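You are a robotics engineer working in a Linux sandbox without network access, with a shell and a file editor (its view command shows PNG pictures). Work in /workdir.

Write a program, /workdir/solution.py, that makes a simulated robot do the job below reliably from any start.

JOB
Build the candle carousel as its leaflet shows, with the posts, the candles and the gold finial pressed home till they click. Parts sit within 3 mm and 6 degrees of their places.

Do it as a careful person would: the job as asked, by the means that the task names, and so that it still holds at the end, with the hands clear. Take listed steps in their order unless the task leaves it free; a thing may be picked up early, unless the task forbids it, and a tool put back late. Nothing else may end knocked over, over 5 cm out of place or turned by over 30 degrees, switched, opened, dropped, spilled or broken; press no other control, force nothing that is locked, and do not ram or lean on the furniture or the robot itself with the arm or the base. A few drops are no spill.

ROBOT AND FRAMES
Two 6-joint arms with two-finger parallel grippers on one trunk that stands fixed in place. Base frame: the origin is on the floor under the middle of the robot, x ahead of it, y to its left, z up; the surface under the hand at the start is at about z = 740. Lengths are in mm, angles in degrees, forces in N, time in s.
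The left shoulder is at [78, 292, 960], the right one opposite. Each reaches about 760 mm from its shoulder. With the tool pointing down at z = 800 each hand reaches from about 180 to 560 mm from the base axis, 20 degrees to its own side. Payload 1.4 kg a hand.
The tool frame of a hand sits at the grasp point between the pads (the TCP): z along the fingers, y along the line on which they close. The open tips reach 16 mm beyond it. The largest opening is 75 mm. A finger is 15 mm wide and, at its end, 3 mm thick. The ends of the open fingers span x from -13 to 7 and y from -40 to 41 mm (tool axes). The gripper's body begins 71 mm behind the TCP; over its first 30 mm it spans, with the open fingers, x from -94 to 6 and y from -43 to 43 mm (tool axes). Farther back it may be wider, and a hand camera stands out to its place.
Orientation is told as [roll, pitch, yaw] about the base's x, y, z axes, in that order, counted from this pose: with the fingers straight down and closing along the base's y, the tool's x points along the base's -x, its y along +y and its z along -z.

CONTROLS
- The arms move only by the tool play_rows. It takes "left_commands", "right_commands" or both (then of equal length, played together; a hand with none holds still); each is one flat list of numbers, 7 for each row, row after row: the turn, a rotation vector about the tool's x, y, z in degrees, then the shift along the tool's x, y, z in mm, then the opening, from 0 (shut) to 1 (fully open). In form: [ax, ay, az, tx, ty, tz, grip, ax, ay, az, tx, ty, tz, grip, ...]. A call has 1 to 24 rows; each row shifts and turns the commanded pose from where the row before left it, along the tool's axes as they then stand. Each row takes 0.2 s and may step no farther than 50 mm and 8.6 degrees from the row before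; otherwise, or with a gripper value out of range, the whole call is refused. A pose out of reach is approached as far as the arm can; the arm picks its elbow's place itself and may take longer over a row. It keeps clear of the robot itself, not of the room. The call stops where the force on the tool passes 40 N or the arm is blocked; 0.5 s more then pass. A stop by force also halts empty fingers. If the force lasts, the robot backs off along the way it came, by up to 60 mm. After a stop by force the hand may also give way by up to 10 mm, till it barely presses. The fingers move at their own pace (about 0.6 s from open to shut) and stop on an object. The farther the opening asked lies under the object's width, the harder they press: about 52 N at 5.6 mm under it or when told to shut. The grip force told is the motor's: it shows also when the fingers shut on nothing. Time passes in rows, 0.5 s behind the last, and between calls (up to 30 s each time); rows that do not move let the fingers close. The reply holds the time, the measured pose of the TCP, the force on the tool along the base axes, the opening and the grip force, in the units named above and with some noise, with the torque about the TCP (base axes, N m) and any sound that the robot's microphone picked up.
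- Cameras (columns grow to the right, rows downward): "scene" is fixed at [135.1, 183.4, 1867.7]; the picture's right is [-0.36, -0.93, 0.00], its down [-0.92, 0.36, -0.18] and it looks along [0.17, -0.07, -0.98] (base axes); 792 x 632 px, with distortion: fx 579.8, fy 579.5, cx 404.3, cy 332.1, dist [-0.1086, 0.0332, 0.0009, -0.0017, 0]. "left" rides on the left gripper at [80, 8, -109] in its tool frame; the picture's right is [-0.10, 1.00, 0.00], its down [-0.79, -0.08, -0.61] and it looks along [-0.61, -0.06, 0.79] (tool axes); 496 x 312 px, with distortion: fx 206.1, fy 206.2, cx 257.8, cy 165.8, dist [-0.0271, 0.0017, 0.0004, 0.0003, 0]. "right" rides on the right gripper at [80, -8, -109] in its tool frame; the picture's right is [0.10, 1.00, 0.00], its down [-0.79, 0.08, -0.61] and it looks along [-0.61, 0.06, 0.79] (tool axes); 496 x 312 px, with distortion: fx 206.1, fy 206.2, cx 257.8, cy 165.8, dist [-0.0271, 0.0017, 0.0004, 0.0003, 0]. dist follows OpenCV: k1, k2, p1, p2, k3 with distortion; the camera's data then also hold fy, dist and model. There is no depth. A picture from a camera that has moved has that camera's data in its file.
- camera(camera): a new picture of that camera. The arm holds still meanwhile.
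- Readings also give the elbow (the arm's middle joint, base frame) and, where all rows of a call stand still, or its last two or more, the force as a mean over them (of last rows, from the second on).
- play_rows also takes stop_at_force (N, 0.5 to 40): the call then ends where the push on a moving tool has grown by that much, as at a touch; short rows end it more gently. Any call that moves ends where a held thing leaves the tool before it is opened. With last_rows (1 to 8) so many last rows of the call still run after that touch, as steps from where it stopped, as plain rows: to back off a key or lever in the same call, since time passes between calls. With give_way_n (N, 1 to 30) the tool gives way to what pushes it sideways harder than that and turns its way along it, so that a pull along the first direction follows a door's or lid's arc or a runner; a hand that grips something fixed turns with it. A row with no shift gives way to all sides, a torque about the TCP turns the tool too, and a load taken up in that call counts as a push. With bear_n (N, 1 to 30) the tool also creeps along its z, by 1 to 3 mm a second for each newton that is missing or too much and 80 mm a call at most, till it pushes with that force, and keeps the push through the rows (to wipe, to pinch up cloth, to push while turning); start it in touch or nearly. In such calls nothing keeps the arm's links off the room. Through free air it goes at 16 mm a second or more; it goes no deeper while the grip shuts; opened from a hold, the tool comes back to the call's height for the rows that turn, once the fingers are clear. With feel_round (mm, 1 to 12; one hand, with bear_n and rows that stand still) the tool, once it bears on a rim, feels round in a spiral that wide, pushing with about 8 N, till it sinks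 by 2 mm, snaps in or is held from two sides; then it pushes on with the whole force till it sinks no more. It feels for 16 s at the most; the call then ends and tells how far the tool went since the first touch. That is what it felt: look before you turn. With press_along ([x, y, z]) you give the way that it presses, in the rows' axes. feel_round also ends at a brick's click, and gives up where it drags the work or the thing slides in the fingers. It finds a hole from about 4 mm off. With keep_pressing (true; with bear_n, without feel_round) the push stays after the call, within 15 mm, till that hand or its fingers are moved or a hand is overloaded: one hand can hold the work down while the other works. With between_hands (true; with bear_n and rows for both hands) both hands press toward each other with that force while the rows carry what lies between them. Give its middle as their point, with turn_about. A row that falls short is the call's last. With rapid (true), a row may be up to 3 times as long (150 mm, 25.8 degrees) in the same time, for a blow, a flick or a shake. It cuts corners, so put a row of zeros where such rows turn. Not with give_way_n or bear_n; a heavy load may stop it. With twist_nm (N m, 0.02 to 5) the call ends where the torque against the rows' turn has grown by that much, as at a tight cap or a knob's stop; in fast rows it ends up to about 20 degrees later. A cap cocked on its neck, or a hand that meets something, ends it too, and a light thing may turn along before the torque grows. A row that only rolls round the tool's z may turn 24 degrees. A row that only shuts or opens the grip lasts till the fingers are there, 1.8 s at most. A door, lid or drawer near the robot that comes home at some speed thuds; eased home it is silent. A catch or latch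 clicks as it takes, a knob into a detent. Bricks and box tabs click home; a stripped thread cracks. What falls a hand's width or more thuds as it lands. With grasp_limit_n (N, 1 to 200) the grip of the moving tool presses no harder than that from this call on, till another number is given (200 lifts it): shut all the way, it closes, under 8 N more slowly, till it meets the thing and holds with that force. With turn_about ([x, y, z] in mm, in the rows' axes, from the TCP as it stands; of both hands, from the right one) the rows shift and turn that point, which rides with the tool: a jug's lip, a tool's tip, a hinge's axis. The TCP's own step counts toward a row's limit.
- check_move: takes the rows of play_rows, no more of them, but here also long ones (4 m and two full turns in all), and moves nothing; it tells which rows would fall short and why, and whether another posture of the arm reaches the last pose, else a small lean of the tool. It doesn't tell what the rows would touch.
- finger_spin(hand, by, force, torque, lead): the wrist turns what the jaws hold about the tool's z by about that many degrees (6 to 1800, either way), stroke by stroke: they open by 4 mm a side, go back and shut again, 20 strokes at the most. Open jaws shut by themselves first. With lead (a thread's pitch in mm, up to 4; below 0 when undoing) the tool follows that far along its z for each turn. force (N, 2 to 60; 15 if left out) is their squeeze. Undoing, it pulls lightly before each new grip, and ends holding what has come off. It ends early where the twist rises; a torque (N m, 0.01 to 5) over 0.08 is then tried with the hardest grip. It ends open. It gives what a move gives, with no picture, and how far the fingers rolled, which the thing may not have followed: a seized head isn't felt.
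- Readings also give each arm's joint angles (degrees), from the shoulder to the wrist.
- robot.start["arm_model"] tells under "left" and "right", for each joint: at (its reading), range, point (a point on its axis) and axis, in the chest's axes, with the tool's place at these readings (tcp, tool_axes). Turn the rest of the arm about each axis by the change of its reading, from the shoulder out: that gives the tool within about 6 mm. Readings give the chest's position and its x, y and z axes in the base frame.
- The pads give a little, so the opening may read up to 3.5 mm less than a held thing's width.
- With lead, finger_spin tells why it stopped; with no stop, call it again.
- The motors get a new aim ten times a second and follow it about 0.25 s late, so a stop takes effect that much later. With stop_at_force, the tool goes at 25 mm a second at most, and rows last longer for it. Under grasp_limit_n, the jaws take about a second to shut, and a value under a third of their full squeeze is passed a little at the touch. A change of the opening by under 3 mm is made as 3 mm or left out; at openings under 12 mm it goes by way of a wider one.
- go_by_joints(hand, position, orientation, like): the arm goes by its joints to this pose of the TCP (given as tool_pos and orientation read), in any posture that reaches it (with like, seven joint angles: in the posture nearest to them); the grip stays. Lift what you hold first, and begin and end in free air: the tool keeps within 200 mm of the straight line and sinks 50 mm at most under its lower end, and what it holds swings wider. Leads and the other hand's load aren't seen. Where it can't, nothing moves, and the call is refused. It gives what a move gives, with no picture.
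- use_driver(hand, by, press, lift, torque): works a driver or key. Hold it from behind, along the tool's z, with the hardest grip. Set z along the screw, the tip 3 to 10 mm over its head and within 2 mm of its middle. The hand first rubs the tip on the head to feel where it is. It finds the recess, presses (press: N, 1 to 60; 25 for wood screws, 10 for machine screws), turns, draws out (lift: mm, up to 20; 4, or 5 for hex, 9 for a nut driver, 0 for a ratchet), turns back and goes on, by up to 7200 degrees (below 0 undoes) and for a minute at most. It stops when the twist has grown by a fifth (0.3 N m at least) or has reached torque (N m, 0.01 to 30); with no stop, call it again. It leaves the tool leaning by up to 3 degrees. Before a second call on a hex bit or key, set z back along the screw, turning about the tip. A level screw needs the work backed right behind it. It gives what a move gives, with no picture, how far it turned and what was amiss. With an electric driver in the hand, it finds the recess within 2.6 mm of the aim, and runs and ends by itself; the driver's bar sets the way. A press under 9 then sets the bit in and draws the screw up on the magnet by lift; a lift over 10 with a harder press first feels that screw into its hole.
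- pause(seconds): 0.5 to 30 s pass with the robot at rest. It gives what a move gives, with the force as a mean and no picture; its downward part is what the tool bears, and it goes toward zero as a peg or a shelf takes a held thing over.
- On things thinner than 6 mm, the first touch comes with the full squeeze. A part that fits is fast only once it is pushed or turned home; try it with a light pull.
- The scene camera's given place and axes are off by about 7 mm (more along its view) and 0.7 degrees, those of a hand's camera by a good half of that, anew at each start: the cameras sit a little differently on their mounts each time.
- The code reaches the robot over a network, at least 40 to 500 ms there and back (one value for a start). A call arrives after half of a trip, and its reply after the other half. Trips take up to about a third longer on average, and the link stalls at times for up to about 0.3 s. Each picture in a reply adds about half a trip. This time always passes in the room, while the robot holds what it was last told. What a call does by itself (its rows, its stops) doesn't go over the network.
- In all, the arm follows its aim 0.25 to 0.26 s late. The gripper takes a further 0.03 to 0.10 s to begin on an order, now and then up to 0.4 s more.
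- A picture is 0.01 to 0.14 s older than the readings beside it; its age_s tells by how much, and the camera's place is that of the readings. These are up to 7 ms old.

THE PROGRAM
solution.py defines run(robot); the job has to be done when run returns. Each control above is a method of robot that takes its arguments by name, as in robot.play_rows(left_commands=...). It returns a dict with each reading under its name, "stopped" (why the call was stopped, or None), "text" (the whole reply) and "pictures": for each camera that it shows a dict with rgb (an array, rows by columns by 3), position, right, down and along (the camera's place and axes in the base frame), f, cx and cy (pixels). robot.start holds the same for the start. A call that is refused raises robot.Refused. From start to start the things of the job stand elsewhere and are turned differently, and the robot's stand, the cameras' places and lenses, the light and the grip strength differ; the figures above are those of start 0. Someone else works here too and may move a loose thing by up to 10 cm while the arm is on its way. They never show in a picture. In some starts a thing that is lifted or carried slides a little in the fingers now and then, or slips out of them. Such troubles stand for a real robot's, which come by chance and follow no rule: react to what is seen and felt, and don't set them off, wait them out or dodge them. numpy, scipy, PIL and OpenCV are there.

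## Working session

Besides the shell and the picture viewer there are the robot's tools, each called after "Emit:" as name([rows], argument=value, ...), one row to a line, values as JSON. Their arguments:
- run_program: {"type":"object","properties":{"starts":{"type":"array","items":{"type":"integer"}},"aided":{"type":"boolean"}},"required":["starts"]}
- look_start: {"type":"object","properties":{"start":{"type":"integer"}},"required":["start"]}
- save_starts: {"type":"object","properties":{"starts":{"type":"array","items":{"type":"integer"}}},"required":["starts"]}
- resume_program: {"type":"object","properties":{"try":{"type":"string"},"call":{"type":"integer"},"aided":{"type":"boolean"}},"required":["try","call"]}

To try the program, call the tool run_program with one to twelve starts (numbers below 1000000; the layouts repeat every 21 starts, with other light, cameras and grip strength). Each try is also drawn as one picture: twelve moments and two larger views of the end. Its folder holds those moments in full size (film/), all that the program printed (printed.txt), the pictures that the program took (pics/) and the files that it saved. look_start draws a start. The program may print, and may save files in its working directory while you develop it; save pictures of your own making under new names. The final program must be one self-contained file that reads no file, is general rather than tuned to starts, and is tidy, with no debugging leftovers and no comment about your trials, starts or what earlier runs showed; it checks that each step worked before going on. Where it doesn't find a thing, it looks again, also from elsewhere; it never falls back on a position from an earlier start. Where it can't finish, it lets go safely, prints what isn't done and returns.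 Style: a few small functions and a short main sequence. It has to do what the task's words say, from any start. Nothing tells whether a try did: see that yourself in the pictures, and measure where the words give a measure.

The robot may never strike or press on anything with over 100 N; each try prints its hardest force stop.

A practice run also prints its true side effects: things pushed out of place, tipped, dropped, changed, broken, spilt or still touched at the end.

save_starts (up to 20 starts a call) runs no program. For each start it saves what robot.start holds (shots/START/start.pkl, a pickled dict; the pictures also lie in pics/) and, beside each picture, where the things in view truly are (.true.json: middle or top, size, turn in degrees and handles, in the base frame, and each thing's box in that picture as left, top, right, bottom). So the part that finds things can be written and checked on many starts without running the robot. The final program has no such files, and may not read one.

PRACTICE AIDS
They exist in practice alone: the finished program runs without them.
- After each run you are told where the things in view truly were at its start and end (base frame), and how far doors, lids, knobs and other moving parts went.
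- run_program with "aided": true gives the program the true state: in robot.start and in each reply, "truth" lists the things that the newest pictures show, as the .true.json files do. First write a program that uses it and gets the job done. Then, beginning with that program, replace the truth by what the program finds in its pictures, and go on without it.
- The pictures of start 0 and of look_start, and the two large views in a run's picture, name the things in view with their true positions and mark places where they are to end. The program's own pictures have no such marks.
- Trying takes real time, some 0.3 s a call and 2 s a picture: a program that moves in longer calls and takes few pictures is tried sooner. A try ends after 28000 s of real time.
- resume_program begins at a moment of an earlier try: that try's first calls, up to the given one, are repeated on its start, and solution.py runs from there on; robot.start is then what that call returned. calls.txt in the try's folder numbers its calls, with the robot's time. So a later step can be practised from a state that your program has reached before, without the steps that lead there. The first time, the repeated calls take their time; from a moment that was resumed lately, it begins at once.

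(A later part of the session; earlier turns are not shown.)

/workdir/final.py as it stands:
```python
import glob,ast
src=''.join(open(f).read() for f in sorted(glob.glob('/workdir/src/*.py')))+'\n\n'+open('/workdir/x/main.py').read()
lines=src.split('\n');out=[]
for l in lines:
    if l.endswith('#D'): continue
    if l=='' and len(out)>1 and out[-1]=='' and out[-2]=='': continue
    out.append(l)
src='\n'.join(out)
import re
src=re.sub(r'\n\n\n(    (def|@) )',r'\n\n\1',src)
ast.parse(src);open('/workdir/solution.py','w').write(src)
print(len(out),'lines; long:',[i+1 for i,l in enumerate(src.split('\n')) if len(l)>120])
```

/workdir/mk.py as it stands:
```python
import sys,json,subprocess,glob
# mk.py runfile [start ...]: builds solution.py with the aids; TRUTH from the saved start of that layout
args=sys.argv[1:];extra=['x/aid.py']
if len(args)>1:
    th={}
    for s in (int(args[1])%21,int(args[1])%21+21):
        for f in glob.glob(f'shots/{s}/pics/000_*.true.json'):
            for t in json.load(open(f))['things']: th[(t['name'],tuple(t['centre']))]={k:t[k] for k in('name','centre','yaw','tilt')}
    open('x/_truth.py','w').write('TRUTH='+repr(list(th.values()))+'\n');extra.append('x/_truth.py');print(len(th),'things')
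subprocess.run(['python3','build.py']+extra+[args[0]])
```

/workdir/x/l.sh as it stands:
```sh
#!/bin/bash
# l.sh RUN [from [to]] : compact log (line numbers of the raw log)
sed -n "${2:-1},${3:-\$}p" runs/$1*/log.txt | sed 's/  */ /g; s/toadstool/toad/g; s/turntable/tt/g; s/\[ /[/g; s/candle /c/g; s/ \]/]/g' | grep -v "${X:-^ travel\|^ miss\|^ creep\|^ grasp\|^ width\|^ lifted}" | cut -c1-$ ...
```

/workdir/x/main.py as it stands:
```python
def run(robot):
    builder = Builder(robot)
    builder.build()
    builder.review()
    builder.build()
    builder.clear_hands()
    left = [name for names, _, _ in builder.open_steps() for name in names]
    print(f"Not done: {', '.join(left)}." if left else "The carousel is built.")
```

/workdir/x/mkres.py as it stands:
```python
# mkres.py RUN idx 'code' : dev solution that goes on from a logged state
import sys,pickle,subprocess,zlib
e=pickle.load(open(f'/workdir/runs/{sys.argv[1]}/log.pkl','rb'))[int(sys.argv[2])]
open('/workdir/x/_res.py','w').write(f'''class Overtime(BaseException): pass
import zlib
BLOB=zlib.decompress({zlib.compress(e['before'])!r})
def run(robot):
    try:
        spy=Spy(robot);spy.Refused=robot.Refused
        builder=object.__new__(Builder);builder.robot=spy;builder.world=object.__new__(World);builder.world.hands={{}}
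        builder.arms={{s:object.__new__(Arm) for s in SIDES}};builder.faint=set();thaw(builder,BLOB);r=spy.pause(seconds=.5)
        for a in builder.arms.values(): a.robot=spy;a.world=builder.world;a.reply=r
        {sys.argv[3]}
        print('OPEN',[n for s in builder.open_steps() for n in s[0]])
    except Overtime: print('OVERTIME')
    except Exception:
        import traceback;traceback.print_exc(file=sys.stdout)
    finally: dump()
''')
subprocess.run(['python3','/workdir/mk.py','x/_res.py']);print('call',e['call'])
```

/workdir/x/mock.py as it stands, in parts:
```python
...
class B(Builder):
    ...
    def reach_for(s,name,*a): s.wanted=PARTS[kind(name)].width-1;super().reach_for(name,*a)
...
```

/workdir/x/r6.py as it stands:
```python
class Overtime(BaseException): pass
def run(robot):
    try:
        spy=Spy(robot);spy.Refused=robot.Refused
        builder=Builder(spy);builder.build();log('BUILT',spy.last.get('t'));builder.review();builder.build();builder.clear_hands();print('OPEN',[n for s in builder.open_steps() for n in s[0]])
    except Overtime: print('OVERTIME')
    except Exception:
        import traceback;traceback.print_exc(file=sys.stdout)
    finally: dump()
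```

```bash
cd /workdir && W=170 X="^ miss" x/l.sh 031_start224
(timeout 500 python3 x/mock.py 0 4 7 12 17 20 > v/mock_a.txt 2>&1 & timeout 500 python3 x/mock.py 3 10 14 16 19 > v/mock_b.txt 2>&1; wait); cat v/mock_a.txt v/mock_b.txt | cut -c1-150
```

```text
 travel right 2 err [0.41 1.89 -0.29] t 1045.9 
 survey right 0 base 0.85, block 1.00, tt 0.72, bridge 0.50, post 1 0.79, post 2 0.86, c1 0.98, c2 0.88, c3 0.81, c4 0.90, fan 0.70, toad 1 0.83, toad 2 0.85, tree 0.87, 
 lifted end 0 -1
 travel right 2 err [-2.15 2.21 0.96] t 1056.9 
 survey scene 1 base 0.83, block 0.91, tt 0.36, bridge 0.74, c1 0.58, c2 0.55, fan 0.78
lower bridge -1 (np.float64(51.16546461747593), 'left', 30)
 travel left 1 err [0.16 -0.08 2.77] t 1065.4 
 spin of fan -0 0.52 next 0.02
 look 2 base 0.79 0.2/0.0, tt 0.45 0.1/0.0, post 2 0.50 0.0/0.0, c1 0.88 0.1/0.0, c2 0.49 0.1/0.0, c3 0.76 0.0/0.0, c4 0.84 0.1/0.0, fan 0.58 0.3/0.0, toad 2 0.64 0.0/0.0
 travel left 1 err [-0.41 -0.56 -2.09] t 1070.3 
 look 3 base 0.87 0.9/0.0, tt 0.49 0.1/0.1, post 2 0.53 0.1/0.0, c1 0.88 0.0/0.0, c2 0.80 0.0/0.0, c3 0.86 0.0/0.0, c4 0.87 0.0/0.0, fan 0.56 0.2/0.0, toad 1 0.56 0.0/0.0
 grasp err [0.41 0.95 2.11]
 lowered [-1. 0.99 7.35 0.1 6.36 0.75] [-2.8, 1.7, -1.6] 27.2 
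 lowered [0.12 0.42 -1.64 0.64 0.08 0.16] [2.0, -1.5, 3.1] 27.2 
 travel left 1 err [-0.97 -2.77 0.87] t 1104.0 
 travel right 2 err [-0.03 0.28 -1.71] t 1113.4 
 survey right 4 base 0.84, block 0.98, tt 0.68, bridge 0.75, post 1 0.82, post 2 0.84, c1 0.96, c2 0.90, c3 0.92, c4 0.89, fan 0.72, toad 1 0.66, toad 2 0.76, tree 0.79, 
 travel right 2 err [-2.02 3.58 0.17] t 1124.0 
 survey scene 5 base 0.84, block 0.90, tt 0.44, bridge 0.79, c1 0.53, c2 0.44, fan 0.82
0 44s cpu 587s sim ok spin -114.78688132958642 l 12|finial 90 l 45
4 70s cpu 725s sim ok move base [ 0. 15.  0.  0.  0.  0.]|spin 156.66154718577715 l 15|finial None|relay (np.float64(94.05399761602311), 'l', -84) [34
7 59s cpu 610s sim ok move base [-15.   0.   0.   0.   0.   0.]|spin -61.63895947277056 l 7|finial None|relay (np.float64(101.9846446485954), 'l', 115
12 58s cpu 650s sim ok spin -107.59978573961185 l 12|finial 66 l 45|relay (np.float64(95.08484888549953), 'l', 100) [390.15 -10.15 749.27] [ 0.7 -0.7 
17 63s cpu 635s sim ok move base [-30.  15.   0.   0.   0. -45.]|spin -126.51781320055977 r 13|finial 105 l 56|finial regrip r 35
20 52s cpu 612s sim ok move base [  0. -15.   0.   0.   0. -14.]|spin -81.09373617097192 l 9|finial 106 r 70|finial regrip l 25
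3 43s cpu 619s sim ok spin -151.68722304936327 r 16|finial 106 l 70|finial regrip l 25
10 63s cpu 598s sim ok spin 123.97735746628038 l 13|finial 68 l 84|finial regrip l 25
14 48s cpu 583s sim ok spin -98.78991093719857 l 11|finial 106 l 62|finial regrip l 25
16 60s cpu 648s sim ok move base [-30.   0.   0.   0.   0.  14.]|spin -129.9953442024209 l 14|relay (np.float64(110.394406682269), 'r', 25) [360.  140
19 46s cpu 580s sim ok move base [ 0.  0.  0.  0.  0. 14.]|finial 99 l 56|finial regrip l 25
```

```bash
cd /workdir && rm -rf src_032 && cp -r src src_032 && python3 final.py && python3 x/lint.py; cp solution.py final_032.py; python3 mk.py x/r6.py
```

```text
2346 lines; long: [1006]
unused top []
attrs never read set()
206 functions; longest [(47, 'search'), (39, 'route'), (36, 'fit_outline'), (30, 'borders'), (27, 'cast'), (26, '__init__'), (25, '__init__'), (24, 'spin_turntable')]
```

Emit:
run_program(starts=[230,231,232,233,234,236,237,238,239,240,241,246], aided=true)

```text
start 230: the program ran to its end; ended at 998 s after 496 calls; force stops 0; side effects: none; picture: runs/032_start230/film.png
truly, at the start (base frame, mm): carousel base middle [462.0, 160.0, 768.0], turned -100.0 degrees; carousel turntable middle [478.0, 396.0, 829.0], turned -161.0 degrees; wooden fir tree middle [339.0, 455.0, 771.0], turned -150.0 degrees; wooden toadstool middle [338.0, 384.0, 763.0], turned -14.0 degrees; wooden toadstool middle [503.0, 532.0, 763.0], turned -152.0 degrees; green bridge middle [279.0, 160.0, 747.0], turned 106.0 degrees; carousel fan wheel middle [294.0, -202.0, 752.0], turned -117.0 degrees; turned post middle [545.0, -104.0, 818.0], turned -93.0 degrees; turned post middle [541.0, -164.0, 818.0], turned -93.0 degrees; red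 carousel candle middle [488.0, -41.0, 778.0], turned -93.0 degrees; red carousel candle middle [485.0, -101.0, 778.0], turned -93.0 degrees; red carousel candle middle [481.0, -161.0, 778.0], turned -93.0 degrees; red carousel candle middle [548.0, -44.0, 778.0], turned -93.0 degrees; gold finial middle [353.0, -41.0, 751.0], turned 174.0 degrees
truly, at the end (base frame, mm): carousel base middle [444.0, 161.0, 768.0], turned -101.0 degrees; carousel turntable middle [444.0, 161.0, 855.0], turned 80.0 degrees; wooden fir tree middle [423.0, 135.0, 805.0], turned 170.0 degrees; wooden toadstool middle [476.0, 155.0, 797.0], turned 128.0 degrees; wooden toadstool middle [433.0, 191.0, 797.0], turned 117.0 degrees; green bridge middle [444.0, 161.0, 897.0], turned 79.0 degrees; carousel fan wheel middle [443.0, 161.0, 923.0], turned -29.0 degrees; turned post middle [458.0, 238.0, 833.0], turned -73.0 degrees; turned post middle [429.0, 84.0, 833.0], turned -83.0 degrees; red carousel candle middle [515.0, 206.0, 793.0], turned -152.0 degrees; red carousel candle middle [493.0, 92.0, 793.0], turned -31.0 degrees; red carousel candle middle [372.0, 116.0, 793.0], turned -63.0 degrees; red carousel candle middle [394.0, 230.0, 793.0], turned -63.0 degrees; gold finial middle [444.0, 161.0, 953.0], turned -138.0 degrees
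OPEN []

start 231: the program ran to its end; ended at 876 s after 410 calls; force stops 0; side effects: none; picture: runs/032_start231/film.png
truly, at the start (base frame, mm): carousel base middle [457.0, 194.0, 768.0], turned -178.0 degrees; carousel turntable middle [489.0, 493.0, 829.0], turned 116.0 degrees; wooden fir tree middle [321.0, 339.0, 771.0], turned 141.0 degrees; wooden toadstool middle [285.0, 429.0, 763.0], turned 177.0 degrees; wooden toadstool middle [362.0, 598.0, 763.0], turned 77.0 degrees; green bridge middle [224.0, 244.0, 747.0], turned -84.0 degrees; carousel fan wheel middle [348.0, -160.0, 752.0], turned -65.0 degrees; turned post middle [565.0, -36.0, 818.0], turned -86.0 degrees; turned post middle [570.0, -96.0, 818.0], turned -86.0 degrees; red carousel candle middle [501.0, 19.0, 778.0], turned -86.0 degrees; red carousel candle middle [505.0, -41.0, 778.0], turned -86.0 degrees; red carousel candle middle [510.0, -101.0, 778.0], turned -86.0 degrees; red carousel candle middle [560.0, 24.0, 778.0], turned -86.0 degrees; gold finial middle [302.0, 144.0, 751.0], turned -91.0 degrees; drilled storage block middle [535.0, -39.0, 751.0], turned -86.0 degrees; carousel leaflet middle [763.0, 155.0, 873.0], turned -86.0 degrees
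truly, at the end (base frame, mm): carousel base middle [457.0, 194.0, 768.0], turned -178.0 degrees; carousel turntable middle [457.0, 194.0, 855.0], turned -36.0 degrees; wooden fir tree middle [438.0, 167.0, 805.0], turned -148.0 degrees; wooden toadstool middle [444.0, 224.0, 797.0], turned 11.0 degrees; wooden toadstool middle [490.0, 190.0, 797.0], turned -132.0 degrees; green bridge middle [458.0, 194.0, 897.0], turned 2.0 degrees; carousel fan wheel middle [457.0, 194.0, 923.0], turned -42.0 degrees; turned post middle [535.0, 196.0, 833.0], turned -106.0 degrees; turned post middle [379.0, 191.0, 833.0], turned -56.0 degrees; red carousel candle middle [517.0, 133.0, 793.0], turned -46.0 degrees; red carousel candle middle [513.0, 257.0, 793.0], turned -45.0 degrees; red carousel candle middle [401.0, 130.0, 793.0], turned -74.0 degrees; red carousel candle middle [397.0, 254.0, 793.0], turned -74.0 degrees; gold finial middle [457.0, 194.0, 953.0], turned 171.0 degrees
OPEN []

start 232: the program ran to its end; ended at 847 s after 434 calls; force stops 0; side effects: none; picture: runs/032_start232/film.png
truly, at the start (base frame, mm): carousel base middle [507.0, 104.0, 768.0], turned -86.0 degrees; carousel turntable middle [522.0, 398.0, 829.0], turned -73.0 degrees; wooden fir tree middle [304.0, 239.0, 771.0], turned 144.0 degrees; wooden toadstool middle [363.0, 376.0, 763.0], turned -91.0 degrees; wooden toadstool middle [530.0, 300.0, 763.0], turned 96.0 degrees; green bridge middle [295.0, 86.0, 747.0], turned 103.0 degrees; carousel fan wheel middle [337.0, -223.0, 752.0], turned -93.0 degrees; turned post middle [531.0, -162.0, 818.0], turned -75.0 degrees; turned post middle [547.0, -220.0, 818.0], turned -75.0 degrees; red carousel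 candle middle [458.0, -120.0, 778.0], turned -75.0 degrees; red carousel candle middle [473.0, -178.0, 778.0], turned -75.0 degrees; red carousel candle middle [489.0, -236.0, 778.0], turned -75.0 degrees; red carousel candle middle [516.0, -104.0, 778.0], turned -75.0 degrees; gold finial middle [363.0, 254.0, 751.0], turned 90.0 degrees; drilled storage block middle [502.0, -170.0, 751.0], turned -75.0 degrees
truly, at the end (base frame, mm): carousel base middle [488.0, 103.0, 768.0], turned -85.0 degrees; carousel turntable middle [488.0, 103.0, 855.0], turned -114.0 degrees; wooden fir tree middle [492.0, 70.0, 805.0], turned 142.0 degrees; wooden toadstool middle [515.0, 122.0, 797.0], turned 120.0 degrees; wooden toadstool middle [458.0, 116.0, 797.0], turned 74.0 degrees; green bridge middle [489.0, 102.0, 897.0], turned 95.0 degrees; carousel fan wheel middle [488.0, 103.0, 923.0], turned -80.0 degrees; turned post middle [495.0, 25.0, 833.0], turned -54.0 degrees; turned post middle [481.0, 181.0, 833.0], turned -34.0 degrees; red carousel candle middle [545.0, 166.0, 793.0], turned -105.0 degrees; red carousel candle middle [555.0, 51.0, 793.0], turned -106.0 degrees; red carousel candle middle [421.0, 155.0, 793.0], turned -45.0 degrees; red carousel candle middle [431.0, 40.0, 793.0], turned -35.0 degrees; gold finial middle [488.0, 103.0, 953.0], turned -180.0 degrees
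OPEN []

start 233: the program ran to its end; ended at 1183 s after 539 calls; force stops 0; side effects: none; picture: runs/032_start233/film.png
truly, at the start (base frame, mm): carousel base middle [489.0, 36.0, 768.0], turned -93.0 degrees; carousel turntable middle [562.0, 237.0, 829.0], turned -68.0 degrees; wooden fir tree middle [382.0, 192.0, 771.0], turned -48.0 degrees; wooden toadstool middle [385.0, 447.0, 763.0], turned -74.0 degrees; wooden toadstool middle [597.0, 373.0, 763.0], turned 144.0 degrees; green bridge middle [306.0, 27.0, 747.0], turned 107.0 degrees; carousel fan wheel middle [372.0, -201.0, 752.0], turned -33.0 degrees; turned post middle [596.0, -223.0, 818.0], turned -82.0 degrees; turned post middle [605.0, -282.0, 818.0], turned -82.0 degrees; red carousel candle middle [528.0, -172.0, 778.0], turned -82.0 degrees; red carousel candle middle [537.0, -232.0, 778.0], turned -82.0 degrees; red carousel candle middle [546.0, -291.0, 778.0], turned -82.0 degrees; red carousel candle middle [588.0, -164.0, 778.0], turned -82.0 degrees; gold finial middle [311.0, 339.0, 751.0], turned 166.0 degrees; drilled storage block middle [567.0, -227.0, 751.0], turned -82.0 degrees
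truly, at the end (base frame, mm): carousel base middle [488.0, 36.0, 768.0], turned -93.0 degrees; carousel turntable middle [488.0, 36.0, 855.0], turned -90.0 degrees; wooden fir tree middle [504.0, 7.0, 805.0], turned -41.0 degrees; wooden toadstool middle [504.0, 65.0, 797.0], turned 176.0 degrees; wooden toadstool middle [455.0, 35.0, 797.0], turned 119.0 degrees; green bridge middle [488.0, 35.0, 897.0], turned 87.0 degrees; carousel fan wheel middle [488.0, 36.0, 923.0], turned -17.0 degrees; turned post middle [493.0, 114.0, 833.0], turned -91.0 degrees; turned post middle [484.0, -42.0, 833.0], turned -61.0 degrees; red carousel candle middle [423.0, -19.0, 793.0], turned -32.0 degrees; red carousel candle middle [430.0, 97.0, 793.0], turned -39.0 degrees; red carousel candle middle [547.0, -26.0, 793.0], turned -12.0 degrees; gold finial middle [488.0, 36.0, 953.0], turned 139.0 degrees
the candle 2 did not go into its seat
OPEN []

start 234: the program ran to its end; ended at 990 s after 464 calls; force stops 0; side effects: none; picture: runs/032_start234/film.png
truly, at the start (base frame, mm): carousel base middle [451.0, -2.0, 768.0], turned -87.0 degrees; carousel turntable middle [463.0, 260.0, 829.0], turned -101.0 degrees; wooden fir tree middle [464.0, 156.0, 771.0], turned 149.0 degrees; wooden toadstool middle [265.0, 329.0, 763.0], turned 45.0 degrees; wooden toadstool middle [360.0, 243.0, 763.0], turned -159.0 degrees; green bridge middle [279.0, 70.0, 747.0], turned 70.0 degrees; carousel fan wheel middle [367.0, -321.0, 752.0], turned -177.0 degrees; turned post middle [577.0, -229.0, 818.0], turned -93.0 degrees; turned post middle [573.0, -289.0, 818.0], turned -93.0 degrees; red carousel candle middle [520.0, -166.0, 778.0], turned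 -93.0 degrees; red carousel candle middle [517.0, -226.0, 778.0], turned -93.0 degrees; red carousel candle middle [513.0, -285.0, 778.0], turned -93.0 degrees; red carousel candle middle [580.0, -169.0, 778.0], turned -93.0 degrees; gold finial middle [232.0, 249.0, 751.0], turned -168.0 degrees
truly, at the end (base frame, mm): carousel base middle [452.0, -2.0, 768.0], turned -87.0 degrees; carousel turntable middle [452.0, -2.0, 855.0], turned -9.0 degrees; wooden fir tree middle [427.0, 18.0, 805.0], turned 128.0 degrees; wooden toadstool middle [447.0, -34.0, 797.0], turned -38.0 degrees; green bridge middle [452.0, -2.0, 897.0], turned 93.0 degrees; carousel fan wheel middle [451.0, -2.0, 923.0], turned -147.0 degrees; turned post middle [456.0, -80.0, 833.0], turned -73.0 degrees; turned post middle [447.0, 76.0, 833.0], turned -83.0 degrees; red carousel candle middle [517.0, -57.0, 793.0], turned -67.0 degrees; red carousel candle middle [386.0, 52.0, 793.0], turned -62.0 degrees; red carousel candle middle [393.0, -64.0, 793.0], turned -37.0 degrees; gold finial middle [452.0, -2.0, 953.0], turned 139.0 degrees
OPEN []

start 236: the program ran to its end; ended at 943 s after 328 calls; force stops 0; side effects: none; picture: runs/032_start236/film.png
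truly, at the start (base frame, mm): carousel base middle [457.0, 0.0, 768.0], turned 112.0 degrees; carousel turntable middle [310.0, 332.0, 829.0], turned 39.0 degrees; wooden fir tree middle [250.0, 209.0, 771.0], turned -13.0 degrees; wooden toadstool middle [492.0, 209.0, 763.0], turned -4.0 degrees; wooden toadstool middle [566.0, 231.0, 763.0], turned 109.0 degrees; green bridge middle [227.0, 41.0, 747.0], turned -84.0 degrees; carousel fan wheel middle [318.0, -373.0, 752.0], turned 81.0 degrees; turned post middle [529.0, -256.0, 818.0], turned -87.0 degrees; turned post middle [532.0, -316.0, 818.0], turned -87.0 degrees; red carousel candle middle [465.0, -200.0, 778.0], turned -87.0 degrees; red carousel candle middle [469.0, -259.0, 778.0], turned -87.0 degrees; red carousel candle middle [472.0, -319.0, 778.0], turned -87.0 degrees; red carousel candle middle [525.0, -196.0, 778.0], turned -87.0 degrees; gold finial middle [310.0, 192.0, 751.0], turned -108.0 degrees; drilled storage block middle [499.0, -258.0, 751.0], turned -87.0 degrees
truly, at the end (base frame, mm): carousel base middle [457.0, 0.0, 768.0], turned 112.0 degrees; carousel turntable middle [457.0, 0.0, 855.0], turned 14.0 degrees; wooden fir tree middle [465.0, -31.0, 805.0], turned -13.0 degrees; wooden toadstool middle [425.0, 10.0, 797.0], turned -27.0 degrees; wooden toadstool middle [566.0, 231.0, 763.0], turned 109.0 degrees; green bridge middle [227.0, 41.0, 747.0], turned -84.0 degrees; carousel fan wheel middle [318.0, -373.0, 752.0], turned 81.0 degrees; turned post middle [529.0, -256.0, 818.0], turned -87.0 degrees; turned post middle [532.0, -316.0, 818.0], turned -87.0 degrees; red carousel candle middle [465.0, -200.0, 778.0], turned -87.0 degrees; red carousel candle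 middle [469.0, -259.0, 778.0], turned -87.0 degrees; red carousel candle middle [472.0, -319.0, 778.0], turned -87.0 degrees; red carousel candle middle [525.0, -196.0, 778.0], turned -87.0 degrees; gold finial middle [310.0, 192.0, 751.0], turned -108.0 degrees
the turntable is not where it was
the turntable is not where it was
the toadstool 2 is not where it was
the toadstool 1 is not where it was
the toadstool 2 is not where it was
the toadstool 1 is not where it was
the toadstool 2 is not where it was
the toadstool 2 is not where it was
the toadstool 2 is not where it was
the toadstool 2 is not where it was
the turntable is not where it was
the toadstool 2 is not where it was
the toadstool 2 is not where it was
the turntable is not where it was
the turntable is not where it was
the toadstool 2 is not where it was
the turntable is not where it was
the turntable is not where it was
OPEN ['toadstool 2', 'post 1', 'post 2', 'candle 1', 'candle 2', 'candle 3', 'candle 4', 'bridge', 'fan', 'finial']

start 237: the program ran to its end; ended at 971 s after 410 calls; force stops 0; side effects: none; picture: runs/032_start237/film.png
truly, at the start (base frame, mm): carousel base middle [465.0, -50.0, 768.0], turned -90.0 degrees; carousel turntable middle [476.0, 180.0, 829.0], turned 19.0 degrees; wooden fir tree middle [386.0, -190.0, 771.0], turned -33.0 degrees; wooden toadstool middle [456.0, 292.0, 763.0], turned 147.0 degrees; wooden toadstool middle [629.0, 108.0, 763.0], turned 104.0 degrees; green bridge middle [317.0, -92.0, 747.0], turned 98.0 degrees; carousel fan wheel middle [422.0, -461.0, 752.0], turned 162.0 degrees; turned post middle [614.0, -273.0, 818.0], turned -94.0 degrees; turned post middle [610.0, -333.0, 818.0], turned -94.0 degrees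; red carousel candle middle [559.0, -209.0, 778.0], turned -94.0 degrees; red carousel candle middle [554.0, -269.0, 778.0], turned -94.0 degrees; red carousel candle middle [550.0, -329.0, 778.0], turned -94.0 degrees; red carousel candle middle [618.0, -213.0, 778.0], turned -94.0 degrees; gold finial middle [287.0, 56.0, 751.0], turned 159.0 degrees; drilled storage block middle [584.0, -271.0, 751.0], turned -94.0 degrees
truly, at the end (base frame, mm): carousel base middle [465.0, -50.0, 768.0], turned -90.0 degrees; carousel turntable middle [465.0, -50.0, 855.0], turned -5.0 degrees; wooden fir tree middle [463.0, -83.0, 805.0], turned 4.0 degrees; wooden toadstool middle [438.0, -32.0, 797.0], turned 113.0 degrees; wooden toadstool middle [496.0, -36.0, 797.0], turned 14.0 degrees; green bridge middle [466.0, -50.0, 897.0], turned 90.0 degrees; carousel fan wheel middle [465.0, -51.0, 923.0], turned -138.0 degrees; turned post middle [465.0, 28.0, 833.0], turned -75.0 degrees; turned post middle [465.0, -128.0, 833.0], turned -75.0 degrees; red carousel candle middle [527.0, -108.0, 793.0], turned -63.0 degrees; red carousel candle middle [403.0, -108.0, 793.0], turned -43.0 degrees; red carousel candle middle [403.0, 8.0, 793.0], turned -64.0 degrees; red carousel candle middle [527.0, 8.0, 793.0], turned -14.0 degrees; gold finial middle [465.0, -50.0, 953.0], turned -160.0 degrees
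OPEN []

start 238: the program ran to its end; ended at 1016 s after 476 calls; force stops 0; side effects: none; picture: runs/032_start238/film.png
truly, at the start (base frame, mm): carousel base middle [483.0, 99.0, 768.0], turned -96.0 degrees; carousel turntable middle [451.0, 312.0, 829.0], turned 166.0 degrees; wooden fir tree middle [313.0, 406.0, 771.0], turned -97.0 degrees; wooden toadstool middle [416.0, 431.0, 763.0], turned 121.0 degrees; wooden toadstool middle [593.0, 378.0, 763.0], turned -158.0 degrees; green bridge middle [299.0, 229.0, 747.0], turned 103.0 degrees; carousel fan wheel middle [357.0, -118.0, 752.0], turned 76.0 degrees; turned post middle [585.0, -159.0, 818.0], turned -95.0 degrees; turned post middle [580.0, -219.0, 818.0], turned -95.0 degrees; red carousel candle middle [531.0, -94.0, 778.0], turned -95.0 degrees; red carousel candle middle [526.0, -154.0, 778.0], turned -95.0 degrees; red carousel candle middle [520.0, -214.0, 778.0], turned -95.0 degrees; red carousel candle middle [591.0, -100.0, 778.0], turned -95.0 degrees; gold finial middle [630.0, 273.0, 751.0], turned -157.0 degrees; drilled storage block middle [556.0, -157.0, 751.0], turned -95.0 degrees
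truly, at the end (base frame, mm): carousel base middle [463.0, 85.0, 768.0], turned -96.0 degrees; carousel turntable middle [463.0, 86.0, 855.0], turned 82.0 degrees; wooden fir tree middle [442.0, 60.0, 805.0], turned -55.0 degrees; wooden toadstool middle [496.0, 82.0, 797.0], turned -60.0 degrees; wooden toadstool middle [451.0, 116.0, 797.0], turned 118.0 degrees; green bridge middle [464.0, 85.0, 897.0], turned 84.0 degrees; carousel fan wheel middle [463.0, 86.0, 923.0], turned 74.0 degrees; turned post middle [455.0, 8.0, 833.0], turned -85.0 degrees; turned post middle [472.0, 163.0, 833.0], turned -75.0 degrees; red carousel candle middle [531.0, 136.0, 793.0], turned -156.0 degrees; red carousel candle middle [408.0, 150.0, 793.0], turned -65.0 degrees; red carousel candle middle [519.0, 21.0, 793.0], turned -25.0 degrees; red carousel candle middle [395.0, 35.0, 793.0], turned -56.0 degrees; gold finial middle [463.0, 86.0, 953.0], turned -125.0 degrees
OPEN []

start 239: the program ran to its end; ended at 912 s after 480 calls; force stops 0; side effects: none; picture: runs/032_start239/film.png
truly, at the start (base frame, mm): carousel base middle [499.0, 221.0, 768.0], turned -82.0 degrees; carousel turntable middle [538.0, 420.0, 829.0], turned 12.0 degrees; wooden fir tree middle [420.0, 427.0, 771.0], turned 120.0 degrees; wooden toadstool middle [344.0, 188.0, 763.0], turned 28.0 degrees; wooden toadstool middle [431.0, 526.0, 763.0], turned 151.0 degrees; green bridge middle [307.0, 52.0, 747.0], turned 0.0 degrees; carousel fan wheel middle [315.0, -88.0, 752.0], turned -121.0 degrees; turned post middle [546.0, -44.0, 818.0], turned -105.0 degrees; turned post middle [530.0, -102.0, 818.0], turned -105.0 degrees; red carousel candle middle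 [504.0, 29.0, 778.0], turned -105.0 degrees; red carousel candle middle [488.0, -28.0, 778.0], turned -105.0 degrees; red carousel candle middle [473.0, -86.0, 778.0], turned -105.0 degrees; red carousel candle middle [562.0, 14.0, 778.0], turned -105.0 degrees; gold finial middle [278.0, 382.0, 751.0], turned 92.0 degrees; drilled storage block middle [517.0, -36.0, 751.0], turned -105.0 degrees
truly, at the end (base frame, mm): carousel base middle [495.0, 221.0, 768.0], turned -68.0 degrees; carousel turntable middle [495.0, 221.0, 855.0], turned 144.0 degrees; wooden fir tree middle [462.0, 225.0, 805.0], turned 91.0 degrees; wooden toadstool middle [514.0, 248.0, 797.0], turned -170.0 degrees; wooden toadstool middle [508.0, 191.0, 797.0], turned -107.0 degrees; green bridge middle [496.0, 221.0, 897.0], turned -68.0 degrees; carousel fan wheel middle [494.0, 221.0, 923.0], turned -77.0 degrees; turned post middle [524.0, 149.0, 833.0], turned -76.0 degrees; turned post middle [465.0, 294.0, 833.0], turned -65.0 degrees; red carousel candle middle [574.0, 191.0, 793.0], turned -135.0 degrees; red carousel candle middle [530.0, 299.0, 793.0], turned -76.0 degrees; red carousel candle middle [415.0, 251.0, 793.0], turned -117.0 degrees; red carousel candle middle [459.0, 144.0, 793.0], turned -96.0 degrees; gold finial middle [495.0, 221.0, 953.0], turned 178.0 degrees
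the bridge is not between the fingers
OPEN []

start 240: the program ran to its end; ended at 887 s after 425 calls; force stops 0; side effects: none; picture: runs/032_start240/film.png
truly, at the start (base frame, mm): carousel base middle [465.0, -50.0, 768.0], turned -90.0 degrees; carousel turntable middle [516.0, 185.0, 829.0], turned -74.0 degrees; wooden fir tree middle [275.0, 241.0, 771.0], turned 94.0 degrees; wooden toadstool middle [427.0, 355.0, 763.0], turned 43.0 degrees; wooden toadstool middle [339.0, 207.0, 763.0], turned 156.0 degrees; green bridge middle [298.0, 61.0, 747.0], turned -72.0 degrees; carousel fan wheel middle [353.0, -292.0, 752.0], turned 139.0 degrees; turned post middle [611.0, -289.0, 818.0], turned -89.0 degrees; turned post middle [612.0, -349.0, 818.0], turned -89.0 degrees; red carousel candle middle [551.0, -230.0, 778.0], turned -89.0 degrees; red carousel candle middle [551.0, -290.0, 778.0], turned -89.0 degrees; red carousel candle middle [552.0, -350.0, 778.0], turned -89.0 degrees; red carousel candle middle [611.0, -229.0, 778.0], turned -89.0 degrees; gold finial middle [402.0, 175.0, 751.0], turned -99.0 degrees; drilled storage block middle [581.0, -289.0, 751.0], turned -89.0 degrees
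truly, at the end (base frame, mm): carousel base middle [465.0, -50.0, 768.0], turned -90.0 degrees; carousel turntable middle [465.0, -50.0, 855.0], turned -95.0 degrees; wooden fir tree middle [480.0, -80.0, 805.0], turned 101.0 degrees; wooden toadstool middle [433.0, -47.0, 797.0], turned 106.0 degrees; green bridge middle [466.0, -50.0, 897.0], turned -90.0 degrees; carousel fan wheel middle [465.0, -50.0, 923.0], turned 169.0 degrees; turned post middle [465.0, 28.0, 833.0], turned -80.0 degrees; turned post middle [465.0, -128.0, 833.0], turned -61.0 degrees; red carousel candle middle [527.0, -108.0, 793.0], turned -108.0 degrees; red carousel candle middle [403.0, 8.0, 793.0], turned -69.0 degrees; red carousel candle middle [403.0, -108.0, 793.0], turned -18.0 degrees; red carousel candle middle [527.0, 8.0, 793.0], turned -10.0 degrees; gold finial middle [465.0, -50.0, 953.0], turned 154.0 degrees
the toadstool 2 is not where it was
OPEN []

start 241: the program ran to its end; ended at 1085 s after 571 calls; force stops 0; side effects: none; picture: runs/032_start241/film.png
truly, at the start (base frame, mm): carousel base middle [489.0, 42.0, 768.0], turned -104.0 degrees; carousel turntable middle [549.0, 316.0, 829.0], turned -85.0 degrees; wooden fir tree middle [276.0, 287.0, 771.0], turned -102.0 degrees; wooden toadstool middle [441.0, 286.0, 763.0], turned -62.0 degrees; wooden toadstool middle [416.0, 223.0, 763.0], turned -4.0 degrees; green bridge middle [290.0, 150.0, 747.0], turned -65.0 degrees; carousel fan wheel middle [441.0, -206.0, 752.0], turned -167.0 degrees; turned post middle [629.0, -200.0, 818.0], turned -93.0 degrees; turned post middle [626.0, -260.0, 818.0], turned -93.0 degrees; red carousel candle middle [573.0, -137.0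, 778.0], turned -93.0 degrees; red carousel candle middle [569.0, -197.0, 778.0], turned -93.0 degrees; red carousel candle middle [566.0, -257.0, 778.0], turned -93.0 degrees; red carousel candle middle [633.0, -140.0, 778.0], turned -93.0 degrees; gold finial middle [577.0, 216.0, 751.0], turned 51.0 degrees
truly, at the end (base frame, mm): carousel base middle [489.0, 42.0, 768.0], turned -103.0 degrees; carousel turntable middle [489.0, 42.0, 855.0], turned -111.0 degrees; wooden fir tree middle [494.0, 10.0, 805.0], turned -102.0 degrees; wooden toadstool middle [514.0, 63.0, 797.0], turned -162.0 degrees; wooden toadstool middle [458.0, 53.0, 797.0], turned -33.0 degrees; green bridge middle [488.0, 41.0, 897.0], turned -104.0 degrees; carousel fan wheel middle [489.0, 42.0, 923.0], turned -142.0 degrees; turned post middle [507.0, 118.0, 833.0], turned -93.0 degrees; turned post middle [471.0, -34.0, 833.0], turned -73.0 degrees; red carousel candle middle [442.0, 113.0, 793.0], turned -33.0 degrees; red carousel candle middle [536.0, -29.0, 793.0], turned -23.0 degrees; red carousel candle middle [415.0, 0.0, 793.0], turned -53.0 degrees; gold finial middle [489.0, 42.0, 953.0], turned -177.0 degrees
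the candle 2 could not reach its seat as it was held
OPEN []

start 246: the program ran to its end; ended at 1447 s after 439 calls; force stops 0; side effects: none; picture: runs/032_start246/film.png
truly, at the start (base frame, mm): carousel base middle [530.0, 78.0, 768.0], turned -101.0 degrees; carousel turntable middle [475.0, 316.0, 829.0], turned 86.0 degrees; wooden fir tree middle [301.0, 323.0, 771.0], turned 51.0 degrees; wooden toadstool middle [472.0, 466.0, 763.0], turned 161.0 degrees; wooden toadstool middle [336.0, 249.0, 763.0], turned -119.0 degrees; green bridge middle [318.0, 99.0, 747.0], turned 77.0 degrees; carousel fan wheel middle [364.0, -225.0, 752.0], turned -40.0 degrees; turned post middle [598.0, -190.0, 818.0], turned -106.0 degrees; turned post middle [580.0, -247.0, 818.0], turned -106.0 degrees; red carousel candle middle [557.0, -115.0, 778.0], turned -106.0 degrees; red carousel candle middle [540.0, -173.0, 778.0], turned -106.0 degrees; red carousel candle middle [523.0, -230.0, 778.0], turned -106.0 degrees; red carousel candle middle [615.0, -132.0, 778.0], turned -106.0 degrees; gold finial middle [390.0, 299.0, 751.0], turned 95.0 degrees; drilled storage block middle [569.0, -181.0, 751.0], turned -106.0 degrees
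truly, at the end (base frame, mm): carousel base middle [497.0, 64.0, 768.0], turned -104.0 degrees; carousel turntable middle [494.0, 109.0, 861.0], turned 65.0 degrees; wooden fir tree middle [301.0, 323.0, 771.0], turned 51.0 degrees; wooden toadstool middle [472.0, 466.0, 763.0], turned 161.0 degrees; wooden toadstool middle [336.0, 249.0, 763.0], turned -119.0 degrees; green bridge middle [318.0, 99.0, 747.0], turned 77.0 degrees; carousel fan wheel middle [364.0, -225.0, 752.0], turned -40.0 degrees; turned post middle [598.0, -190.0, 818.0], turned -106.0 degrees; turned post middle [580.0, -247.0, 818.0], turned -106.0 degrees; red carousel candle middle [557.0, -115.0, 778.0], turned -106.0 degrees; red carousel candle middle [540.0, -173.0, 778.0], turned -106.0 degrees; red carousel candle middle [523.0, -230.0, 778.0], turned -106.0 degrees; red carousel candle middle [615.0, -132.0, 778.0], turned -106.0 degrees; gold finial middle [390.0, 299.0, 751.0], turned 95.0 degrees
the turntable slipped out of the fingers
the turntable is lost
a part cannot be found
a part cannot be found
a part cannot be found
a part cannot be found
a part cannot be found
a part cannot be found
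a part cannot be found
a part cannot be found
a part cannot be found
OPEN ['turntable', 'toadstool 1', 'toadstool 2', 'tree', 'post 1', 'post 2', 'candle 1', 'candle 2', 'candle 3', 'candle 4', 'bridge', 'fan', 'finial']
```

```bash
cd /workdir && ls && wc -l src/*.py && cat x/l.sh && ls -d runs/* 2>/dev/null | tail -20
```

```text
build.py
final.py
final_028.py
final_032.py
mk.py
mont.py
pics
runs
shots
solution.py
src
src_020
src_021
src_021pre
src_022
src_023
src_024
src_027
src_030
src_032
start0
tab.py
v
x
    81 src/a_geom.py
   103 src/b_shape.py
    83 src/c_parts.py
   161 src/d_vision.py
    61 src/e_fit.py
    69 src/f_kin.py
   226 src/g_world.py
   164 src/h_arm.py
   143 src/i_room.py
   250 src/j_plan.py
   224 src/k_find.py
   193 src/l_shop.py
   159 src/m_work.py
   184 src/n_seat.py
   278 src/o_build.py
  2379 total
#!/bin/bash
# l.sh RUN [from [to]] : compact log (line numbers of the raw log)
sed -n "${2:-1},${3:-\$}p" runs/$1*/log.txt | sed 's/  */ /g; s/toadstool/toad/g; s/turntable/tt/g; s/\[ /[/g; s/candle /c/g; s/ \]/]/g' | grep -v "${X:-^ travel\|^ miss\|^ creep\|^ grasp\|^ width\|^ lifted}" | cut -c1-${W:-170}
runs/030_start222
runs/030_start223
runs/030_start224
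runs/030_start227
runs/030_start228
runs/030_start229
runs/030_start235
runs/031_start224
runs/032_start230
runs/032_start231
runs/032_start232
runs/032_start233
runs/032_start234
runs/032_start236
runs/032_start237
runs/032_start238
runs/032_start239
runs/032_start240
runs/032_start241
runs/032_start246
```

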